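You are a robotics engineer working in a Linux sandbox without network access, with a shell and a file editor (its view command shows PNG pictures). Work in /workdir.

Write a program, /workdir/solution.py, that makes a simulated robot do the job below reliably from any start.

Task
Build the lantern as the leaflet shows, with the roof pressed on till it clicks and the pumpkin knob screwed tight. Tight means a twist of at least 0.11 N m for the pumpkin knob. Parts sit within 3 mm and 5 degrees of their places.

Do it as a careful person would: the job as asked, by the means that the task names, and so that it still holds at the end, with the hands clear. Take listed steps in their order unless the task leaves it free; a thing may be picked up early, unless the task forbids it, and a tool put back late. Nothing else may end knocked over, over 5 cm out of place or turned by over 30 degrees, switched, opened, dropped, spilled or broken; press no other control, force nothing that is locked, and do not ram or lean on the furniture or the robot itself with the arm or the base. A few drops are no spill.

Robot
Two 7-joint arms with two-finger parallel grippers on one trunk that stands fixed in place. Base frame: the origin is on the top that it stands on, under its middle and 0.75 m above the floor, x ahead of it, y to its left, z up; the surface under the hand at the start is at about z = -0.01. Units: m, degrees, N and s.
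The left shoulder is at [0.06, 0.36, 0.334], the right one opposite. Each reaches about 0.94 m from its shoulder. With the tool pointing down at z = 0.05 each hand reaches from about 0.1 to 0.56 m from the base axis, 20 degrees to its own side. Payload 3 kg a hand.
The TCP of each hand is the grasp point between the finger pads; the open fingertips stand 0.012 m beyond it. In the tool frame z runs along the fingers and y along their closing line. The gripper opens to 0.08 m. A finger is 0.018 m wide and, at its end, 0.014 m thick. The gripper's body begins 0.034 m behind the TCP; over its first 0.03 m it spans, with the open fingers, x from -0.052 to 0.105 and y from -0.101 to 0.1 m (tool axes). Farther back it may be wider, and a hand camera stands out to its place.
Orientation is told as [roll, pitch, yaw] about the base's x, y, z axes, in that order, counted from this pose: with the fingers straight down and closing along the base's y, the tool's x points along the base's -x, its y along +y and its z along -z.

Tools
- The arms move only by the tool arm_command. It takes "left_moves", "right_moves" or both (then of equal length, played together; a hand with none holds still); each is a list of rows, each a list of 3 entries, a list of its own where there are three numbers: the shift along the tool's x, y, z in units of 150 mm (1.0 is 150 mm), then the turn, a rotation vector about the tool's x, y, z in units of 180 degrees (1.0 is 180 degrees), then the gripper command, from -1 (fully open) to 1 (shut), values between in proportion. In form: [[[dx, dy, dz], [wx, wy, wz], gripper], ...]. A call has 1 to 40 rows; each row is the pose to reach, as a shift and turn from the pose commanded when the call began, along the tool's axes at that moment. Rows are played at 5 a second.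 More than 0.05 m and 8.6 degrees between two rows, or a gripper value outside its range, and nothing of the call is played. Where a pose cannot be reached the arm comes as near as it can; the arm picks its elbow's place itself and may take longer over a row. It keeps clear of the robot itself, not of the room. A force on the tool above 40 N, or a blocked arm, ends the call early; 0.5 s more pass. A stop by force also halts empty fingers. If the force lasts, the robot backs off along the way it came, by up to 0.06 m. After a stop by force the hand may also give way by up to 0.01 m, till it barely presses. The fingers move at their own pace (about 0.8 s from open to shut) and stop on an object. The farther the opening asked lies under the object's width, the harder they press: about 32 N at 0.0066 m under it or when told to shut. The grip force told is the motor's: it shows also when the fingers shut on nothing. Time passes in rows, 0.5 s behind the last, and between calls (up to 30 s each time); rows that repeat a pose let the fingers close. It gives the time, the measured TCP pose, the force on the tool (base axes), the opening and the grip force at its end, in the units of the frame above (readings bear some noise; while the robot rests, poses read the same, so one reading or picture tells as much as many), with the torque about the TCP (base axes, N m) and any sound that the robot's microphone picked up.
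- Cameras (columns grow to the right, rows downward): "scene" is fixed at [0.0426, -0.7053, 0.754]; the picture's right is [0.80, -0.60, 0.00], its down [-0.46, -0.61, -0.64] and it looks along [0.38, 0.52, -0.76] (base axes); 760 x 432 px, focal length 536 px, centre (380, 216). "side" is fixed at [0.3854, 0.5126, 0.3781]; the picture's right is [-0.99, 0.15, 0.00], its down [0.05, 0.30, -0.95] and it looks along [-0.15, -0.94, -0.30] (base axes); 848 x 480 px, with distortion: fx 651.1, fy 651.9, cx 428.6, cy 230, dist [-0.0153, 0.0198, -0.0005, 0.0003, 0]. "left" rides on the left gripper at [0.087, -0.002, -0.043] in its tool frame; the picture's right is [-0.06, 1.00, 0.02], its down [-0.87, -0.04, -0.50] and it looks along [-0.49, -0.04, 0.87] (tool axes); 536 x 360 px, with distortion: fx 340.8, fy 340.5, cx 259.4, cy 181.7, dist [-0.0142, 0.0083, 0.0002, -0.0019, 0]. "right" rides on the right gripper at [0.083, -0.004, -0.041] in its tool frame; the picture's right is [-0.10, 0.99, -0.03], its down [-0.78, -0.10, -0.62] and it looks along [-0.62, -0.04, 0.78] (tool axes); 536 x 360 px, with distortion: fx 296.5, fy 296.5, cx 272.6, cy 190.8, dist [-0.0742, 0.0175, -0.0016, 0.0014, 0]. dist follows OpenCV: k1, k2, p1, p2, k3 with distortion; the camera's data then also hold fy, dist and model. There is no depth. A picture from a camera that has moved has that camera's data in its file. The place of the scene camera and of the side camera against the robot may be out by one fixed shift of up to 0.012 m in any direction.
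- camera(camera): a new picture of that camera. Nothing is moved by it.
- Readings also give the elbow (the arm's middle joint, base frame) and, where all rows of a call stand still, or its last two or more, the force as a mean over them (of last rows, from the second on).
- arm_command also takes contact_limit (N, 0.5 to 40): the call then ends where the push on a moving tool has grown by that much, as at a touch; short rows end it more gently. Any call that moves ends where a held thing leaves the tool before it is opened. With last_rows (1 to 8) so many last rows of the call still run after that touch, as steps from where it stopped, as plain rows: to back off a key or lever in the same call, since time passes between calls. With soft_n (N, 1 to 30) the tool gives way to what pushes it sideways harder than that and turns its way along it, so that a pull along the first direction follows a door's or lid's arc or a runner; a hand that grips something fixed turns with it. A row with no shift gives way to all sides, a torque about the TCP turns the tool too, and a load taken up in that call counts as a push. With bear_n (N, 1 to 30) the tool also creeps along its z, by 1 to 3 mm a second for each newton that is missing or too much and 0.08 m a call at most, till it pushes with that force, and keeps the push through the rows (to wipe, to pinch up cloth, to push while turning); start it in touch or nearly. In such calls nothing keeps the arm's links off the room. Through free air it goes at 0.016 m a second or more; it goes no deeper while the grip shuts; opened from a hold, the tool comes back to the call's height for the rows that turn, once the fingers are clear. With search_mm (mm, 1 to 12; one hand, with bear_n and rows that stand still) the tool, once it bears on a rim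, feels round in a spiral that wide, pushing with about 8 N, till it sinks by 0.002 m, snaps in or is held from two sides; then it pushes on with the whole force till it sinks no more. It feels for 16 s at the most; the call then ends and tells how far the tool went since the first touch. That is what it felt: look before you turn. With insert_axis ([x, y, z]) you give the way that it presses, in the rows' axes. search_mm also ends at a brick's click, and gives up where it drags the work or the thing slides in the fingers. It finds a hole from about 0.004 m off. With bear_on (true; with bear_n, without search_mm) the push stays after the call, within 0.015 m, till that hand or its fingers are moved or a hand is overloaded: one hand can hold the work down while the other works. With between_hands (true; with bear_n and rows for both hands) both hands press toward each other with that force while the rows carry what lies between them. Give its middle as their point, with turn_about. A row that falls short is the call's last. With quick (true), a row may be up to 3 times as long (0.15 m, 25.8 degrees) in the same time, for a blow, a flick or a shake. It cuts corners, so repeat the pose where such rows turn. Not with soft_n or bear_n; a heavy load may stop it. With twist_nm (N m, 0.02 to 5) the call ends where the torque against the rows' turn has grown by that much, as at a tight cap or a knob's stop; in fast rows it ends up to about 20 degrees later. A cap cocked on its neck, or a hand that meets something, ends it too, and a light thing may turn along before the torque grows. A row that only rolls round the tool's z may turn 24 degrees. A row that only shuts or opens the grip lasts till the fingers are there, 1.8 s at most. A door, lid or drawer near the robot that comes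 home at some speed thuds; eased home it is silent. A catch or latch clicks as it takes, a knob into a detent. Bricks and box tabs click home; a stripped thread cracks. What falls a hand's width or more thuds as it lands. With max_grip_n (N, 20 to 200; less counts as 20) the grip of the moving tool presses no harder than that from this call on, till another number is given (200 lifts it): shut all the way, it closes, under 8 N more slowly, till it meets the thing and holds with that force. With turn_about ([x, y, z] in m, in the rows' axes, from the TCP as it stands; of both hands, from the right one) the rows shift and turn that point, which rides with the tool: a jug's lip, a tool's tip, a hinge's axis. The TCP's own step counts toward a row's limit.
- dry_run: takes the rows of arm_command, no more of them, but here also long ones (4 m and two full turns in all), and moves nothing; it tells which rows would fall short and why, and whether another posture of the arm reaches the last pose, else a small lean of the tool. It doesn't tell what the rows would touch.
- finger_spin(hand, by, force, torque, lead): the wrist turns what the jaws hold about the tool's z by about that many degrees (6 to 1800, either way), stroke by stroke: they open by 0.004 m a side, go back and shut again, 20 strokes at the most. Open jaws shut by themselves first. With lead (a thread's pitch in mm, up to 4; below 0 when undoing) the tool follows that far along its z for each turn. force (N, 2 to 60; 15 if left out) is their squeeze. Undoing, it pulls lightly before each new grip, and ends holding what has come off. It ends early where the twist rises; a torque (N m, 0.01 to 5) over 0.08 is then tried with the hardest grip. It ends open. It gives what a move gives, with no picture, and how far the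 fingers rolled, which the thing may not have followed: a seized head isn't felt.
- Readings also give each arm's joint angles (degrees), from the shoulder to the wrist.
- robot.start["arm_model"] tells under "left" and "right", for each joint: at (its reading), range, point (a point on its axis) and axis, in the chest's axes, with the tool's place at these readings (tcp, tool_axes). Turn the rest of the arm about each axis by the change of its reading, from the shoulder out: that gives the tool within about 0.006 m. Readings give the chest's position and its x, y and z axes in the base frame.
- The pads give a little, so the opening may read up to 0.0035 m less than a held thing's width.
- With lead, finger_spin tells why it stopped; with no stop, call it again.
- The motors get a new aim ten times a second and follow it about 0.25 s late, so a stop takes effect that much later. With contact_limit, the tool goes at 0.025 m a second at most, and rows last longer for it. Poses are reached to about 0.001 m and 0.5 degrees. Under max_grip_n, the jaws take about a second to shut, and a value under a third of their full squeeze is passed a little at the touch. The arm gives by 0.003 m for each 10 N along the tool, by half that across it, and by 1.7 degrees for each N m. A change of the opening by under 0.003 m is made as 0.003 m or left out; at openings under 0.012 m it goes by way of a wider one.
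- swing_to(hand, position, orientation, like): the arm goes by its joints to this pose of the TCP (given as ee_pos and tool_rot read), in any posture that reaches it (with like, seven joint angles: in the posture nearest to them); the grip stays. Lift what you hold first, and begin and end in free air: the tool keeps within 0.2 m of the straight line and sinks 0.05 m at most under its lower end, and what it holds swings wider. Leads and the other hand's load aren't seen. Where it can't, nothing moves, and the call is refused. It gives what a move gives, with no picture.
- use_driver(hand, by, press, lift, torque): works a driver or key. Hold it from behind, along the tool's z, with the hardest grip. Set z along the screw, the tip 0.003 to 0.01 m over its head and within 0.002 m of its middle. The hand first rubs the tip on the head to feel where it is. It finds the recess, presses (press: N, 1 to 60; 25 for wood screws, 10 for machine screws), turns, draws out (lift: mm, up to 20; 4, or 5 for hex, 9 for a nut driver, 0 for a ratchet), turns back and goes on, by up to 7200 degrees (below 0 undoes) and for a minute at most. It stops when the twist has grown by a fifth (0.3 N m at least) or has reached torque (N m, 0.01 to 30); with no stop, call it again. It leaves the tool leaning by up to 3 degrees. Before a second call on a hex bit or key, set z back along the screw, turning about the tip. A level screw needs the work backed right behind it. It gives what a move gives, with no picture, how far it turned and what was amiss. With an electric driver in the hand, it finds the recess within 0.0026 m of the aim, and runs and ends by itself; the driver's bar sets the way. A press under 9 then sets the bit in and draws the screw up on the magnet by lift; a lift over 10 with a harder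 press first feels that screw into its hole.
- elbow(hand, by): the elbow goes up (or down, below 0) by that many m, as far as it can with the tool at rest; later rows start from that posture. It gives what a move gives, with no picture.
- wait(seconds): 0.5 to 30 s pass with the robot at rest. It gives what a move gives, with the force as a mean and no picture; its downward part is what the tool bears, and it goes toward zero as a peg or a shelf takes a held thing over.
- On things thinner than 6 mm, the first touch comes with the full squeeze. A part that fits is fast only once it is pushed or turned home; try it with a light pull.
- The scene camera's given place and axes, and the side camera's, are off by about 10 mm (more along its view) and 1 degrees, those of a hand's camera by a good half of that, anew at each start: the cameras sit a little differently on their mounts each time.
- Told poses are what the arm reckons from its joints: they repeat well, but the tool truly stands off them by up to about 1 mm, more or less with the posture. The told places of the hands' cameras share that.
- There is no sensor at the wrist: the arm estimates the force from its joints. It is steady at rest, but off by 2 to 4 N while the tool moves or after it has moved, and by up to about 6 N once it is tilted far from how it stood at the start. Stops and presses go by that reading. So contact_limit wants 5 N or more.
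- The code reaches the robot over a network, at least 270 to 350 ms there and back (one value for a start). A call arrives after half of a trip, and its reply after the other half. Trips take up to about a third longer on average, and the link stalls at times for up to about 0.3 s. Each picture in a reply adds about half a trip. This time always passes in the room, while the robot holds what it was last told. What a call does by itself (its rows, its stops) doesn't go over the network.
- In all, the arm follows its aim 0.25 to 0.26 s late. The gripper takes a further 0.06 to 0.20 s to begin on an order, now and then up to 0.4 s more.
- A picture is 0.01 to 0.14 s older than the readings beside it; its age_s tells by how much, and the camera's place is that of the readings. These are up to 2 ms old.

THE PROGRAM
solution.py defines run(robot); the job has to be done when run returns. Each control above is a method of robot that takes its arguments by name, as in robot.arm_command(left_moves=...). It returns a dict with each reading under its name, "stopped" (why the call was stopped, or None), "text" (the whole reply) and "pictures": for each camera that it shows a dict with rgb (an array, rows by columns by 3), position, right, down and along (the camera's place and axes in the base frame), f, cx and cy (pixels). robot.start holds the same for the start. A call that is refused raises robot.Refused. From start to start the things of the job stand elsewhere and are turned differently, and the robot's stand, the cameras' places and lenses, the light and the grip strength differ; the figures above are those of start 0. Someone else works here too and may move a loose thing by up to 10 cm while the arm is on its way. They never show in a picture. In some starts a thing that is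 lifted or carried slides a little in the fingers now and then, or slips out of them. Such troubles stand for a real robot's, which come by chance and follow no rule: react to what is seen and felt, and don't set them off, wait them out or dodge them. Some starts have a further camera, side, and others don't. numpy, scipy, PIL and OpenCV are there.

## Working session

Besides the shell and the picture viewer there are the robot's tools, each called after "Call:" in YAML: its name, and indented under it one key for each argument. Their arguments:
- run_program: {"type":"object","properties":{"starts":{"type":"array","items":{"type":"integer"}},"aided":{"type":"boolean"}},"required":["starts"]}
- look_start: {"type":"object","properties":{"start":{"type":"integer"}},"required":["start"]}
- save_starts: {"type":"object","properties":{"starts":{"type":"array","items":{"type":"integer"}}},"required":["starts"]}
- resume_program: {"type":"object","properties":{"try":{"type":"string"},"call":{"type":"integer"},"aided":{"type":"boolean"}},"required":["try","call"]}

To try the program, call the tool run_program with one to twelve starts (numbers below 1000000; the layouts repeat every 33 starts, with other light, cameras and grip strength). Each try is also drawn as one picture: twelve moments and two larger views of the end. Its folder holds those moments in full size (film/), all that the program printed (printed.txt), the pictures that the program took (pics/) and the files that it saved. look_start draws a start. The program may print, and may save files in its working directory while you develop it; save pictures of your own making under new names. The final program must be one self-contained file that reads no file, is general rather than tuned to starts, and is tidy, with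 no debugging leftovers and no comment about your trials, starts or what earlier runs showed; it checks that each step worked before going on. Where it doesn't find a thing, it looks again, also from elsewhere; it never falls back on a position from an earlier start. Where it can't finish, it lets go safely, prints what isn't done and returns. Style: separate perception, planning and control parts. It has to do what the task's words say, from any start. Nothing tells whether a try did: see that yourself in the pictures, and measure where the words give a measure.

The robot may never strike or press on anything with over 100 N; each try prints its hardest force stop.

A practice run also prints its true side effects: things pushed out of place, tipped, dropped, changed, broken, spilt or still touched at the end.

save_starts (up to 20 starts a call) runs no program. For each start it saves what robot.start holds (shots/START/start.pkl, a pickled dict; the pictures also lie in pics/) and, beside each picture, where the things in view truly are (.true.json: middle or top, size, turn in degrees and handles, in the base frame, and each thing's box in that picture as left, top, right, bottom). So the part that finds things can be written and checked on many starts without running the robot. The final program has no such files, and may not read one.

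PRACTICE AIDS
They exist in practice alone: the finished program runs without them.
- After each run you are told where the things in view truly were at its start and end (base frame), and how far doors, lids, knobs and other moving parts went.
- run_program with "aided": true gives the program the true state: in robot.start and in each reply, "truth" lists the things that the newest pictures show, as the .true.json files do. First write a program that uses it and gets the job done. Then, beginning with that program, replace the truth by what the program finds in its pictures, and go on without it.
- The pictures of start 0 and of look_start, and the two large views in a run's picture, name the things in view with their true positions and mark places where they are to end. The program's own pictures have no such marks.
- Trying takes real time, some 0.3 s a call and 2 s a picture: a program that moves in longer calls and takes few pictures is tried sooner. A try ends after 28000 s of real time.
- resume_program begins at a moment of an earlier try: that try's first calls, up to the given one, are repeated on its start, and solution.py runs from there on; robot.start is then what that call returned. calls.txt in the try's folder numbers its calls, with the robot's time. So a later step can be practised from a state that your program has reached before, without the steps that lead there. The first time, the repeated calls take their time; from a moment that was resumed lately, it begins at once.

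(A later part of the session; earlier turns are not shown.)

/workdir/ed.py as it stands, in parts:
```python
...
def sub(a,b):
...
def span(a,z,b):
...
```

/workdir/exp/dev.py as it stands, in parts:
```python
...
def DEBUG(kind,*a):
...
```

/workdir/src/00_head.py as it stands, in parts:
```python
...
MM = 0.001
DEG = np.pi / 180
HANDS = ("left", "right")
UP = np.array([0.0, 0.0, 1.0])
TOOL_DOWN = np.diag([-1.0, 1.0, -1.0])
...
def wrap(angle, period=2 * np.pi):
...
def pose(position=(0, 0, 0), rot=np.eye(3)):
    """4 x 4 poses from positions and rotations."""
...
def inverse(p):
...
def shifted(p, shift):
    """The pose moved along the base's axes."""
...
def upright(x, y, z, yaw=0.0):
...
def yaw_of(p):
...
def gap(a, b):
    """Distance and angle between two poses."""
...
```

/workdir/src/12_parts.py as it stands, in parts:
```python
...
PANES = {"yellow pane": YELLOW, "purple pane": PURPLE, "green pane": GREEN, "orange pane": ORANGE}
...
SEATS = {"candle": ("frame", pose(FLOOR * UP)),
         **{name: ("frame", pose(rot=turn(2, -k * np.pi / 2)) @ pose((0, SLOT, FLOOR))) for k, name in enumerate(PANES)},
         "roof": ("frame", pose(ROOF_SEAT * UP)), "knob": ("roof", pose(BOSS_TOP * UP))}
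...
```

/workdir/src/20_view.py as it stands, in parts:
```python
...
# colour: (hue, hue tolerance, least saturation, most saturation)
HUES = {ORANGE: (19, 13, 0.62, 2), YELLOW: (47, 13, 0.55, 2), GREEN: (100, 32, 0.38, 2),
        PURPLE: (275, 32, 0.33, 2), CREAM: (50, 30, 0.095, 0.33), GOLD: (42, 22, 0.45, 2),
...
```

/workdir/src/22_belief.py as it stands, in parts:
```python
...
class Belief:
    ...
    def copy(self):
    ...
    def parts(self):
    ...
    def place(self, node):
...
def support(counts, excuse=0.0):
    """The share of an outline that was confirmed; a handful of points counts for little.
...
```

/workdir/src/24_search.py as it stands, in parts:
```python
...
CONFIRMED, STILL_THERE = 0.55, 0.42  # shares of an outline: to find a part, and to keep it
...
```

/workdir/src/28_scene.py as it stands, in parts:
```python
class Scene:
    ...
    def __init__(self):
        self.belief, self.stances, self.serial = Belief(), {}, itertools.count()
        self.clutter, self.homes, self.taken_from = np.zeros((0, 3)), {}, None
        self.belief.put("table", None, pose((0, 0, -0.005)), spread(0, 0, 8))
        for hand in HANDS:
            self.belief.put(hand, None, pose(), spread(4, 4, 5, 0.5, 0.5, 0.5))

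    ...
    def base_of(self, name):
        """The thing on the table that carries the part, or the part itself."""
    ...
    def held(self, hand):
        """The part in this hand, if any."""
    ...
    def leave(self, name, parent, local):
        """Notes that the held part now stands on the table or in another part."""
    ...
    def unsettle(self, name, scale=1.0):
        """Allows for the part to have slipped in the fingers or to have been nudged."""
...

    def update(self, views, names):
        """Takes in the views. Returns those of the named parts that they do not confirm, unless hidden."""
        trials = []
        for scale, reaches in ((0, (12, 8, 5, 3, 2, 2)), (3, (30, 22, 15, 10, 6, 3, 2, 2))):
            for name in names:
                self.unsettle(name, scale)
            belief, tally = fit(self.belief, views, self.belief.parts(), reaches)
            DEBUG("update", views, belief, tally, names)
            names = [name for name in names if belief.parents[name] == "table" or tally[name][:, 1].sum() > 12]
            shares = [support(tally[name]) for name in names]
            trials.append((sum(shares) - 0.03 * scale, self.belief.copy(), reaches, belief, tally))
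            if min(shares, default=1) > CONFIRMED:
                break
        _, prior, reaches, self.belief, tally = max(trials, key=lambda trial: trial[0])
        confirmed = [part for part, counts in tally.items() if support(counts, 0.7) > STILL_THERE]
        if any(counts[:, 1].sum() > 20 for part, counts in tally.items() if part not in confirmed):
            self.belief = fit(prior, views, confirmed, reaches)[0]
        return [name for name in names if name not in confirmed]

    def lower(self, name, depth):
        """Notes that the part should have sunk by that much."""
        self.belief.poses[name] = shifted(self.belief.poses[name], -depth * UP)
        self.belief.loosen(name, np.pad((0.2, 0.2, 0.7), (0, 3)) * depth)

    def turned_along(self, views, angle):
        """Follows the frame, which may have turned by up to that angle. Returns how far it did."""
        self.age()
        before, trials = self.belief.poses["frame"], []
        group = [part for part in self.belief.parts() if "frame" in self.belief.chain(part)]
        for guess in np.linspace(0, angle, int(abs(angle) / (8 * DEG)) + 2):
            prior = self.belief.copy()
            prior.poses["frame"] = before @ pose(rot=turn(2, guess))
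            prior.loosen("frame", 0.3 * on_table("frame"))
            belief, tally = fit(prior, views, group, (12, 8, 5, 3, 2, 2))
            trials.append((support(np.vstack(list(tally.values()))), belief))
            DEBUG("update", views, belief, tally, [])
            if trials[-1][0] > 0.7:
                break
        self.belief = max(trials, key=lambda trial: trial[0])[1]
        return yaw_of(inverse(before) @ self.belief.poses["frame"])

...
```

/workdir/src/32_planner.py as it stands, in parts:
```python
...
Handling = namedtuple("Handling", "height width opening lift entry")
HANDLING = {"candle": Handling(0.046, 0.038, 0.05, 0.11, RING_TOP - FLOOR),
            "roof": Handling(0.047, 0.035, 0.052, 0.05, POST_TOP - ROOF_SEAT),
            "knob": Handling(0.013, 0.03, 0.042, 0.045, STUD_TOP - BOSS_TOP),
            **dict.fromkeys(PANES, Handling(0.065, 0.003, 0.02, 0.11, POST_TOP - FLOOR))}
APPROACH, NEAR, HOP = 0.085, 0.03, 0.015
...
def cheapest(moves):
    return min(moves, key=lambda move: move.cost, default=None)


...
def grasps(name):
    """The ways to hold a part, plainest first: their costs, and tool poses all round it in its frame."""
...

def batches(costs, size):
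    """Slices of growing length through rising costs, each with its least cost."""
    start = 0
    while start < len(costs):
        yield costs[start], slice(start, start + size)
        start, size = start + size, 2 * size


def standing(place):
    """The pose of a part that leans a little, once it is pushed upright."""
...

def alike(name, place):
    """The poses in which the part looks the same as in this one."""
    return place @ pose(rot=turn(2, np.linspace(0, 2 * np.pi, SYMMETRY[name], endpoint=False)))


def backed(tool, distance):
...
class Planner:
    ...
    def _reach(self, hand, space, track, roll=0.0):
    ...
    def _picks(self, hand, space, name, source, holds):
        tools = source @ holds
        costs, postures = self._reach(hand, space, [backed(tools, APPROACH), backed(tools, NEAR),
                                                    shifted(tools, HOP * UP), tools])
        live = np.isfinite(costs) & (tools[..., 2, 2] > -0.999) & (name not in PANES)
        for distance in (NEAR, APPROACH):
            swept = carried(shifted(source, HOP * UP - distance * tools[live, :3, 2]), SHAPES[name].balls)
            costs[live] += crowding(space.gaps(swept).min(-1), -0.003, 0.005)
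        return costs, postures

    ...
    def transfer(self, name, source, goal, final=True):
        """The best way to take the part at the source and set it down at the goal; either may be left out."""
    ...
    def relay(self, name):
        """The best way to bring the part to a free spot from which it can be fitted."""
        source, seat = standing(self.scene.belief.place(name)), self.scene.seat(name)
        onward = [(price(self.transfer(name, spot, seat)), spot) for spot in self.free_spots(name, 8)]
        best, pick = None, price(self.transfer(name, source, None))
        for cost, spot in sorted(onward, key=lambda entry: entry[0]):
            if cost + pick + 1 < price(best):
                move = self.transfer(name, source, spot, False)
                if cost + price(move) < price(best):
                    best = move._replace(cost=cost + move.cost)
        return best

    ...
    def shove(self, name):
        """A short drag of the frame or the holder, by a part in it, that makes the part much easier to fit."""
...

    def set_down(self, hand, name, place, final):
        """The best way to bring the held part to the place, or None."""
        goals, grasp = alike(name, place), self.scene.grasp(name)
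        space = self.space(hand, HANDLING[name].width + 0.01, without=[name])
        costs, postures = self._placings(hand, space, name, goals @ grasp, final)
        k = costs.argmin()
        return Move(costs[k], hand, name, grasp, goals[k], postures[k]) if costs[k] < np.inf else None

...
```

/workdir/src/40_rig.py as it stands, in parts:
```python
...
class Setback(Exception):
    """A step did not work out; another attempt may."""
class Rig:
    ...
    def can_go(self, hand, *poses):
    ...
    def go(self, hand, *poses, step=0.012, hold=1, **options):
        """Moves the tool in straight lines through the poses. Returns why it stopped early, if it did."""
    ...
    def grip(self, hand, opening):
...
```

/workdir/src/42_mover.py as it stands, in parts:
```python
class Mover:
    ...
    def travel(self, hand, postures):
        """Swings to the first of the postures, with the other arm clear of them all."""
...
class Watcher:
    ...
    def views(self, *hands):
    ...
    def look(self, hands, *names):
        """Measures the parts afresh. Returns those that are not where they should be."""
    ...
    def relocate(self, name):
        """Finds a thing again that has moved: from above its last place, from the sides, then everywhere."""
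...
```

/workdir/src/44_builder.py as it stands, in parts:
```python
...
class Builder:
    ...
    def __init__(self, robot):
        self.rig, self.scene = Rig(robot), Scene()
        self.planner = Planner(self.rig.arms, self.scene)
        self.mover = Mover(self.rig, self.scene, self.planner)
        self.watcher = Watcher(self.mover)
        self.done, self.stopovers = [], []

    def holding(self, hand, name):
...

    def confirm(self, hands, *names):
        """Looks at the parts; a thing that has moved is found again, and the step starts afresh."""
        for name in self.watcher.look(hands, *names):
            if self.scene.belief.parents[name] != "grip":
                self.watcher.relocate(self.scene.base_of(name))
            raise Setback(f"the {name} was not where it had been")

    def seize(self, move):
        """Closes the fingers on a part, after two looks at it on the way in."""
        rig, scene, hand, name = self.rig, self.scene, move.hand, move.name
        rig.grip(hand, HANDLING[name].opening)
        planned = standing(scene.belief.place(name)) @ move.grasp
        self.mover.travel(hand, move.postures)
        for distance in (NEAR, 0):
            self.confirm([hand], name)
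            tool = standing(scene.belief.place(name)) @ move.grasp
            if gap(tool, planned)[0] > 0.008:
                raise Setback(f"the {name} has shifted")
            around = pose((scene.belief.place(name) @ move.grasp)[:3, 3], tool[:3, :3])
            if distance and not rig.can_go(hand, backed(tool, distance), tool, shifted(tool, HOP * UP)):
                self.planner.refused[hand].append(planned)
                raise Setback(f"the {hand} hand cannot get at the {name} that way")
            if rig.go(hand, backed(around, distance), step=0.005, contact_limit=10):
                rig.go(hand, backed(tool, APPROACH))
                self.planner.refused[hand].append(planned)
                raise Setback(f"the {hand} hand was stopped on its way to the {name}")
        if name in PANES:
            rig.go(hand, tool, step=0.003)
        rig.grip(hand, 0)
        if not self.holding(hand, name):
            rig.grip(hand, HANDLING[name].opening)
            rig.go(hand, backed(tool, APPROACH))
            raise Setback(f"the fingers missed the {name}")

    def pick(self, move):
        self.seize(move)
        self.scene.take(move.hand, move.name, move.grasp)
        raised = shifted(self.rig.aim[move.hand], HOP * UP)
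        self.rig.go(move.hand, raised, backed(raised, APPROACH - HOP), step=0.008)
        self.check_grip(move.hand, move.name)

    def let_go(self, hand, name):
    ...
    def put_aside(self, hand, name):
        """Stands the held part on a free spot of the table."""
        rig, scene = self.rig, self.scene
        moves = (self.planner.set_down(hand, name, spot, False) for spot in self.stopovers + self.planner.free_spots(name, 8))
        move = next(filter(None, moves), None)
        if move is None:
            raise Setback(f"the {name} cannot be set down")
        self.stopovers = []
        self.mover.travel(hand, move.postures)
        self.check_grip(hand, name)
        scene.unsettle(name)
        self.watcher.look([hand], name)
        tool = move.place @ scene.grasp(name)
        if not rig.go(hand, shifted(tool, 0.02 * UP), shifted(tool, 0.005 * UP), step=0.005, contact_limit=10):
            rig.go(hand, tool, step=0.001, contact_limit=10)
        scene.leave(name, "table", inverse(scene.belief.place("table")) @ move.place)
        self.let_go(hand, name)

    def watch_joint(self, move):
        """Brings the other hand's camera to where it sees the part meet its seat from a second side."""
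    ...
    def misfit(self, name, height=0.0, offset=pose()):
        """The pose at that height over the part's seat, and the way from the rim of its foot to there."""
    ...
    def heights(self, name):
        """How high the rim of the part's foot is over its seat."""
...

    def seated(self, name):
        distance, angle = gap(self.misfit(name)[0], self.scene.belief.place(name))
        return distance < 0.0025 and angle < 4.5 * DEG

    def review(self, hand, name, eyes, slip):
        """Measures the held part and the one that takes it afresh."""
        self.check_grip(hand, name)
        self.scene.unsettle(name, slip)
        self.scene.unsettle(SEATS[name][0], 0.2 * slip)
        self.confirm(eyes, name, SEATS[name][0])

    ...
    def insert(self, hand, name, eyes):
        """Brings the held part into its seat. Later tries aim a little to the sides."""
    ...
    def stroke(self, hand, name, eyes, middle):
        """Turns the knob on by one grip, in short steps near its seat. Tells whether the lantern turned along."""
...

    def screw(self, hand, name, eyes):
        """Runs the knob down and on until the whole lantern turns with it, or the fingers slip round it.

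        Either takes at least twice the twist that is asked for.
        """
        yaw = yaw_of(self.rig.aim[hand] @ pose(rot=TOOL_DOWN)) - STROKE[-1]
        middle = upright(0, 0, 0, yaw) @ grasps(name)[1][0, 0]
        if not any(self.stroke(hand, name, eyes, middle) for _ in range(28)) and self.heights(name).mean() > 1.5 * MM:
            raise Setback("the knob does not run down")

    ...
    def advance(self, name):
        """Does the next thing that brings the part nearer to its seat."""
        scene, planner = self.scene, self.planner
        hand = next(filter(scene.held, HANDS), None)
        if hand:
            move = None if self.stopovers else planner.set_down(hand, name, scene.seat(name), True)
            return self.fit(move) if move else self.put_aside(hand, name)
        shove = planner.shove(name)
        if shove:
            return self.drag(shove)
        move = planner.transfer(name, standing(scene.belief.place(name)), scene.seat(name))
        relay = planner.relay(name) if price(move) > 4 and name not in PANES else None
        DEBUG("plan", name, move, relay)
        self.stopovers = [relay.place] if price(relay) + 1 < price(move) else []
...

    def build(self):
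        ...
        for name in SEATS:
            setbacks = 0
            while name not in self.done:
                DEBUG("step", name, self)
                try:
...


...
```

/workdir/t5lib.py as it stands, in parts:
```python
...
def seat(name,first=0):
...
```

View /workdir/v/a.png

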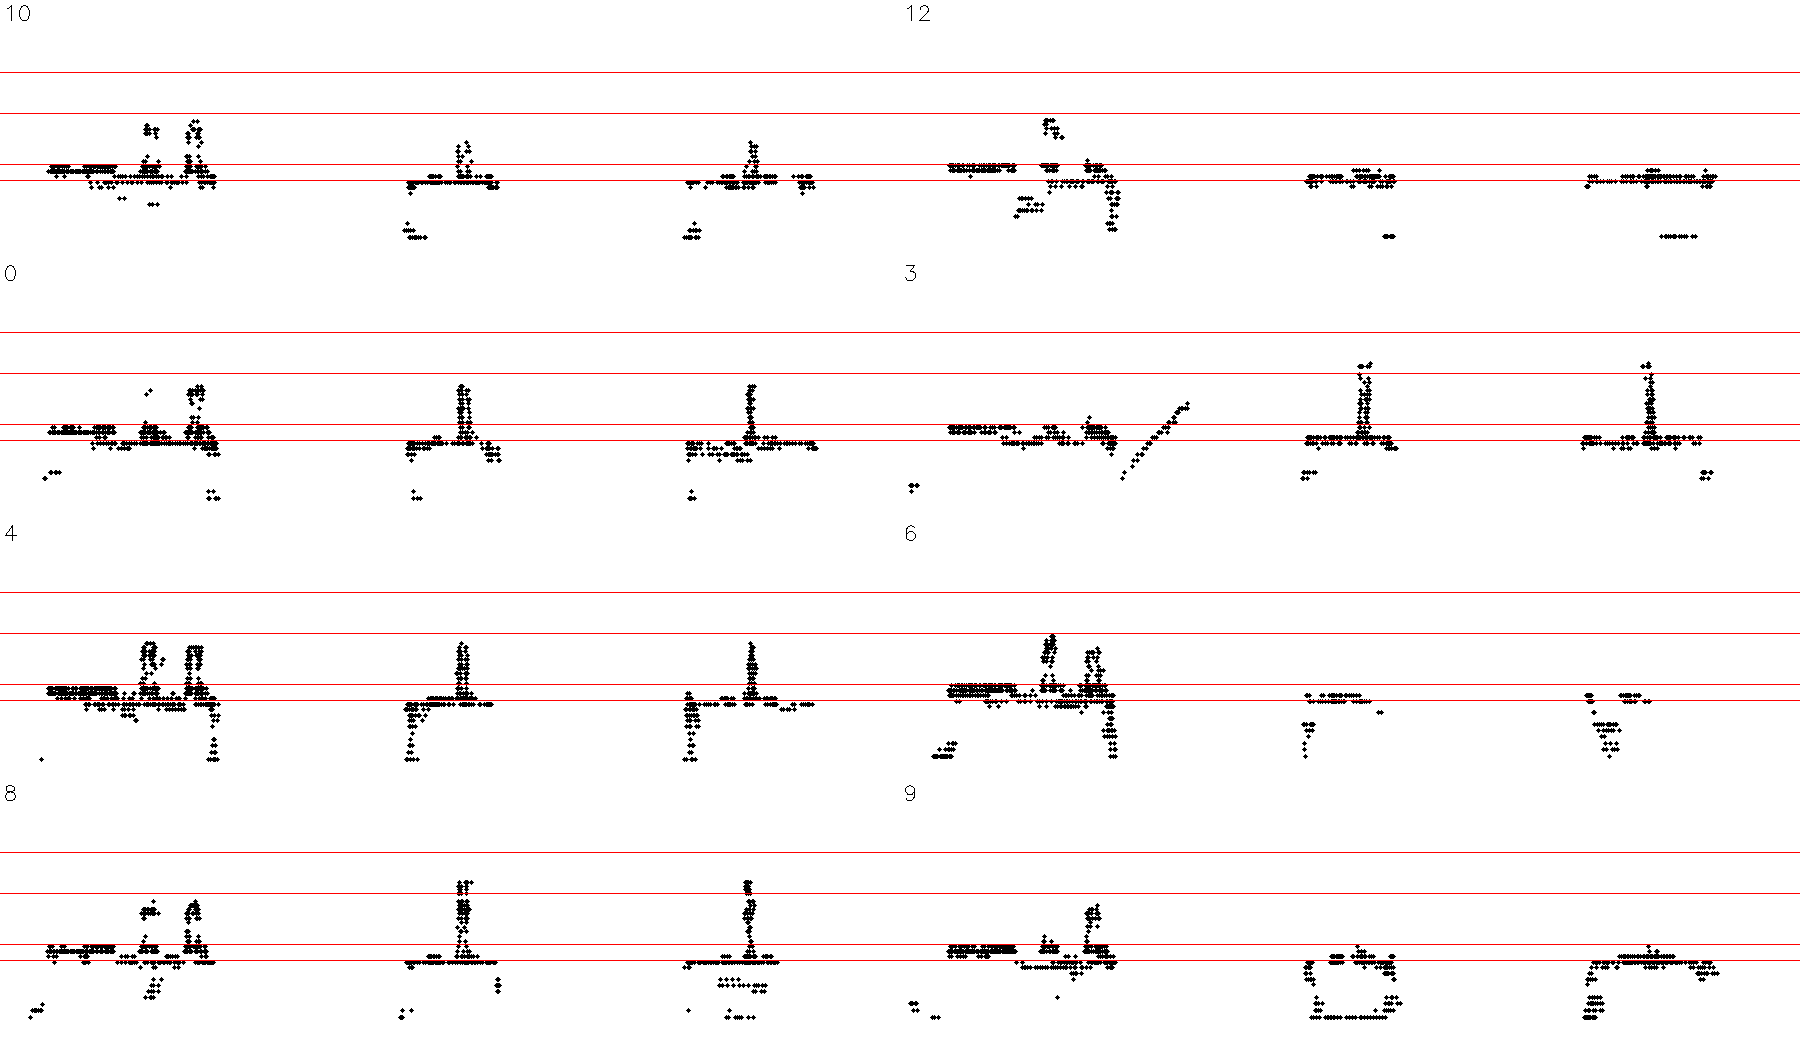

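```bash
cd /workdir && python3 - <<'E'
from ed import *
sub('YELLOW: (47, 13, 0.55, 2)','YELLOW: (47, 13, 0.45, 2)')
span('    def update(self, views, names):','    def lower(self, name, depth)','''    def update(self, views, names):
        """Takes in the views. Returns those of the named parts, and of their bases, that should show but do not."""
        trials, parents = [], self.belief.parents
        bases = [self.base_of(name) for name in names if parents[name] != "grip"]
        for scale, reaches in ((0, (12, 8, 5, 3, 2, 2)), (3, (30, 22, 15, 10, 6, 3, 2, 2))):
            for name in names:
                self.unsettle(name, scale)
            belief, tally = fit(self.belief, views, self.belief.parts(), reaches)
            DEBUG("update", views, belief, tally, names)
            shares = {part: support(counts, self.excuse if parents[part] == "table" else 0.7) for part, counts in tally.items()}
            shown = [part for part, counts in tally.items() if counts[:, 1].sum() > 20]
            sought = [part for part in (*bases, *names) if part in shown or part in bases and part in names]
            trials.append((sum(support(tally[part]) for part in sought) - 0.03 * scale, self.belief.copy(), reaches, belief, shares))
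            if all(support(tally[part]) > CONFIRMED for part in sought):
                break
        _, prior, reaches, self.belief, shares = max(trials, key=lambda trial: trial[0])
        confirmed = [part for part, share in shares.items() if share > STILL_THERE]
        if set(shown) - set(confirmed):
            self.belief = fit(prior, views, confirmed, reaches)[0]
        return [part for part in sought if part not in confirmed]

''')
sub('''        self.clutter, self.homes, self.taken_from = np.zeros((0, 3)), {}, None
''','''        self.clutter, self.homes, self.taken_from, self.excuse = np.zeros((0, 3)), {}, None, 0.0
''')
sub('''        for guess in np.linspace(0, angle, int(abs(angle) / (8 * DEG)) + 2):''','''        for guess in np.arange(0, max(angle - 8 * DEG, -85 * DEG), -8 * DEG):''')
sub('''            if trials[-1][0] > 0.7:''','''            if trials[-1][0] > 0.62:''')
sub('''        return yaw_of(inverse(before) @ self.belief.poses["frame"])''','''        return wrap(yaw_of(inverse(before) @ self.belief.poses["frame"]), np.pi / 2)''')
sub('''may have turned by up to that angle.''','''may have turned clockwise by up to that angle.''')
sub('Handling(0.065, 0.003, 0.02,','Handling(0.065, 0.003, 0.024,')
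sub('''def alike(name, place):''','''def around(place, grasp):
    """The tool's pose with its open fingers round a part that may lean."""
    tool = standing(place) @ grasp
    return shifted(tool, 0.6 * (place @ grasp - tool)[..., :3, 3])


def alike(name, place):''')
sub('''        tools = source @ holds
        costs, postures = self._reach(hand, space, [backed(tools, APPROACH), backed(tools, NEAR),
                                                    shifted(tools, HOP * UP), tools])
''','''        tools, opened = standing(source) @ holds, around(source, holds)
        track = [backed(tools, APPROACH), backed(opened, NEAR), shifted(tools, HOP * UP), tools]
        costs, postures = self._reach(hand, space, track + [opened] * (name in PANES))
''')
sub('''        source, seat = standing(self.scene.belief.place(name)), self.scene.seat(name)
        ends''','''        source, seat = self.scene.belief.place(name), self.scene.seat(name)
        ends''')
sub('''planner.transfer(name, standing(scene.belief.place(name)), scene.seat(name))''','''planner.transfer(name, scene.belief.place(name), scene.seat(name))''')
sub('''    def set_down(self, hand, name, place, final):
        """The best way to bring the held part to the place, or None."""
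        goals, grasp = alike(name, place), self.scene.grasp(name)
''','''    def set_down(self, hand, name, grasp, place, final):
        """The best way for the hand to have the part at the place with that grasp, or None."""
        goals = alike(name, place)
''')
sub('self.planner.set_down(hand, name, spot, False)','self.planner.set_down(hand, name, scene.grasp(name), spot, False)')
sub('''    return min(moves, key=lambda''','''    return min(filter(None, moves), key=lambda''')
span('    def confirm(self, hands, *names):','    def pick(self, move)','''    def confirm(self, hands, *names):
        """Looks at the parts; a thing that has moved is found again, and the step starts afresh."""
        for name in self.watcher.look(hands, *names):
            if self.scene.belief.parents[name] != "grip":
                self.watcher.relocate(self.scene.base_of(name))
            self.scene.excuse = min(self.scene.excuse + 0.5, 1)
            raise Setback(f"the {name} was not where it had been")

    def seize(self, move):
        """Closes the fingers on a part, after two looks at it on the way in."""
        rig, scene, hand, name = self.rig, self.scene, move.hand, move.name
        rig.grip(hand, HANDLING[name].opening)
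        planned = standing(scene.belief.place(name)) @ move.grasp
        self.mover.travel(hand, move.postures)
        for distance in (NEAR, 0):
            self.confirm([hand], name)
            tool, opened = standing(scene.belief.place(name)) @ move.grasp, around(scene.belief.place(name), move.grasp)
            if gap(tool, planned)[0] > 0.008:
                raise Setback(f"the {name} has shifted")
            if distance and not rig.can_go(hand, backed(opened, distance), opened, tool, shifted(tool, HOP * UP)):
                self.planner.refused[hand].append(planned)
                raise Setback(f"the {hand} hand cannot get at the {name} that way")
            if rig.go(hand, backed(opened, distance), step=0.005, contact_limit=10):
                self.planner.refused[hand].append(planned)
                break
        else:
            if name in PANES:
                rig.go(hand, tool, step=0.003)
            rig.grip(hand, 0)
            if self.holding(hand, name):
                return
            rig.grip(hand, HANDLING[name].opening)
        rig.go(hand, backed(tool, APPROACH))
        self.watcher.relocate(scene.base_of(name))
        raise Setback(f"the {hand} hand did not get hold of the {name}")

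''')
span('    def seated(self, name):','    def review(','''    def seated(self, name):
        goal, off = self.misfit(name)
        return (np.hypot(*off.mean(0)[:2]) < 2.5 * MM and self.heights(name).mean() < 2.5 * MM
                and gap(goal, self.scene.belief.place(name))[1] < 4.5 * DEG)

''')
span('    def screw(self, hand, name, eyes):','        shove = planner.shove(name)','''    def screw(self, move, eyes):
        """Runs the knob down and on until the whole lantern turns with it, or the fingers slip round it.

        Either takes at least twice the twist that is asked for.
        """
        yaw = yaw_of(move.place @ move.grasp @ pose(rot=TOOL_DOWN))
        middle = upright(0, 0, 0, yaw) @ plain_grasp(move.name)
        for _ in range(28):
            if self.stroke(move.hand, move.name, eyes, middle):
                break
        self.tight = self.heights(move.name).mean() < 2 * MM

    def fit(self, move):
        """Takes the held part to its seat and leaves it there; a knob that is on its stud is screwed on."""
        scene, hand, name = self.scene, move.hand, move.name
        carrier, local = SEATS[name]
        self.mover.travel(hand, move.postures)
        eyes = self.watch_joint(move)
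        if scene.held(hand):
            self.review(hand, name, eyes, 1)
            self.insert(hand, name, eyes)
            scene.leave(name, carrier, shifted(local, self.heights(name).mean() * (name == "knob") * UP))
        else:
            self.confirm(eyes, name)
        try:
            if name == "knob":
                self.screw(move, eyes)
        finally:
            self.let_go(hand, name)
        self.confirm(eyes, name)
        if not self.finished(name):
            raise Setback(f"the {name} is not seated")
        self.done.append(name)

    def finished(self, name):
        DEBUG("seated", name, self.misfit(name)[1])
        return self.seated(name) and (self.tight or name != "knob")

    def advance(self, name):
        """Does the next thing that brings the part nearer to its seat."""
        scene, planner = self.scene, self.planner
        hand = next(filter(scene.held, HANDS), None)
        if hand:
            move = None if self.stopovers else planner.set_down(hand, name, scene.grasp(name), scene.seat(name), True)
            return self.fit(move) if move else self.put_aside(hand, name)
        if scene.belief.parents[name] == SEATS[name][0]:
            scene.unsettle(name)
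            self.watcher.relocate("frame")
            if self.finished(name):
                return self.done.append(name)
            if name in ("roof", "knob"):
                move = cheapest(planner.set_down(hand, name, plain_grasp(name), scene.seat(name), True) for hand in HANDS)
                if name == "roof" or not move:
                    raise Setback(f"the {name} is fast, but not seated")
                return self.fit(move)
''')
sub('''def batches(costs''','''def plain_grasp(name):
    return grasps(name)[1][0, 0]


def batches(costs''')
sub('self.done, self.stopovers = [], []','self.done, self.stopovers, self.tight = [], [], False')
sub('''            setbacks = 0
''','''            setbacks = self.scene.excuse = 0
''')
E
./mk exp/dev.py && ./p5 s12 f3 && python3 t9.py 8 2>&1 | sed 's/np.float64//g' | cut -c1-500
```

```text
s12 73s L4.2 | L1.4 s15 | L1.5 s-15 | NONE | L5.2 t-30 s18 | L0.3 | L2.4 t-10>>L0.9
f3 17s L1.2 t-15 | L3.2 s15 q36 | L4.1 s15 | SHOVE holder by orange pane [24.  2.] L3.0 t-10 s15; L3.6 t20 s-28 q45 | L3.3 t-10 | L0.0 | L0.8 q-33
8 34 low [((0.38), 111, 'yellow', 109, 'MISS'), ((0.67), 254, 'orange', 109), ((0.72), 107, 'yellow', 102), ((0.76), 250, 'orange', 100)] seated [((0.38), 111, 'yellow', 109, 'MISS'), ((0.82), 155, 'yellow', 98, (-0.2)), ((0.93), 201, 'purple', 76, (-0.6)), ((0.85), 246, 'green', 68, (0.4)), ((0.88), 288, 'orange', 94, (-1.2))] 
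   false accepts [(74, 'candle', 7, 4, [75.0, 131.0, 31.0]), (163, 'purple pane', 7, 2, [105.0, 109.0, 0.0]), (301, 'roof', 10, 6, [156.0, 211.0, 53.0])]
```

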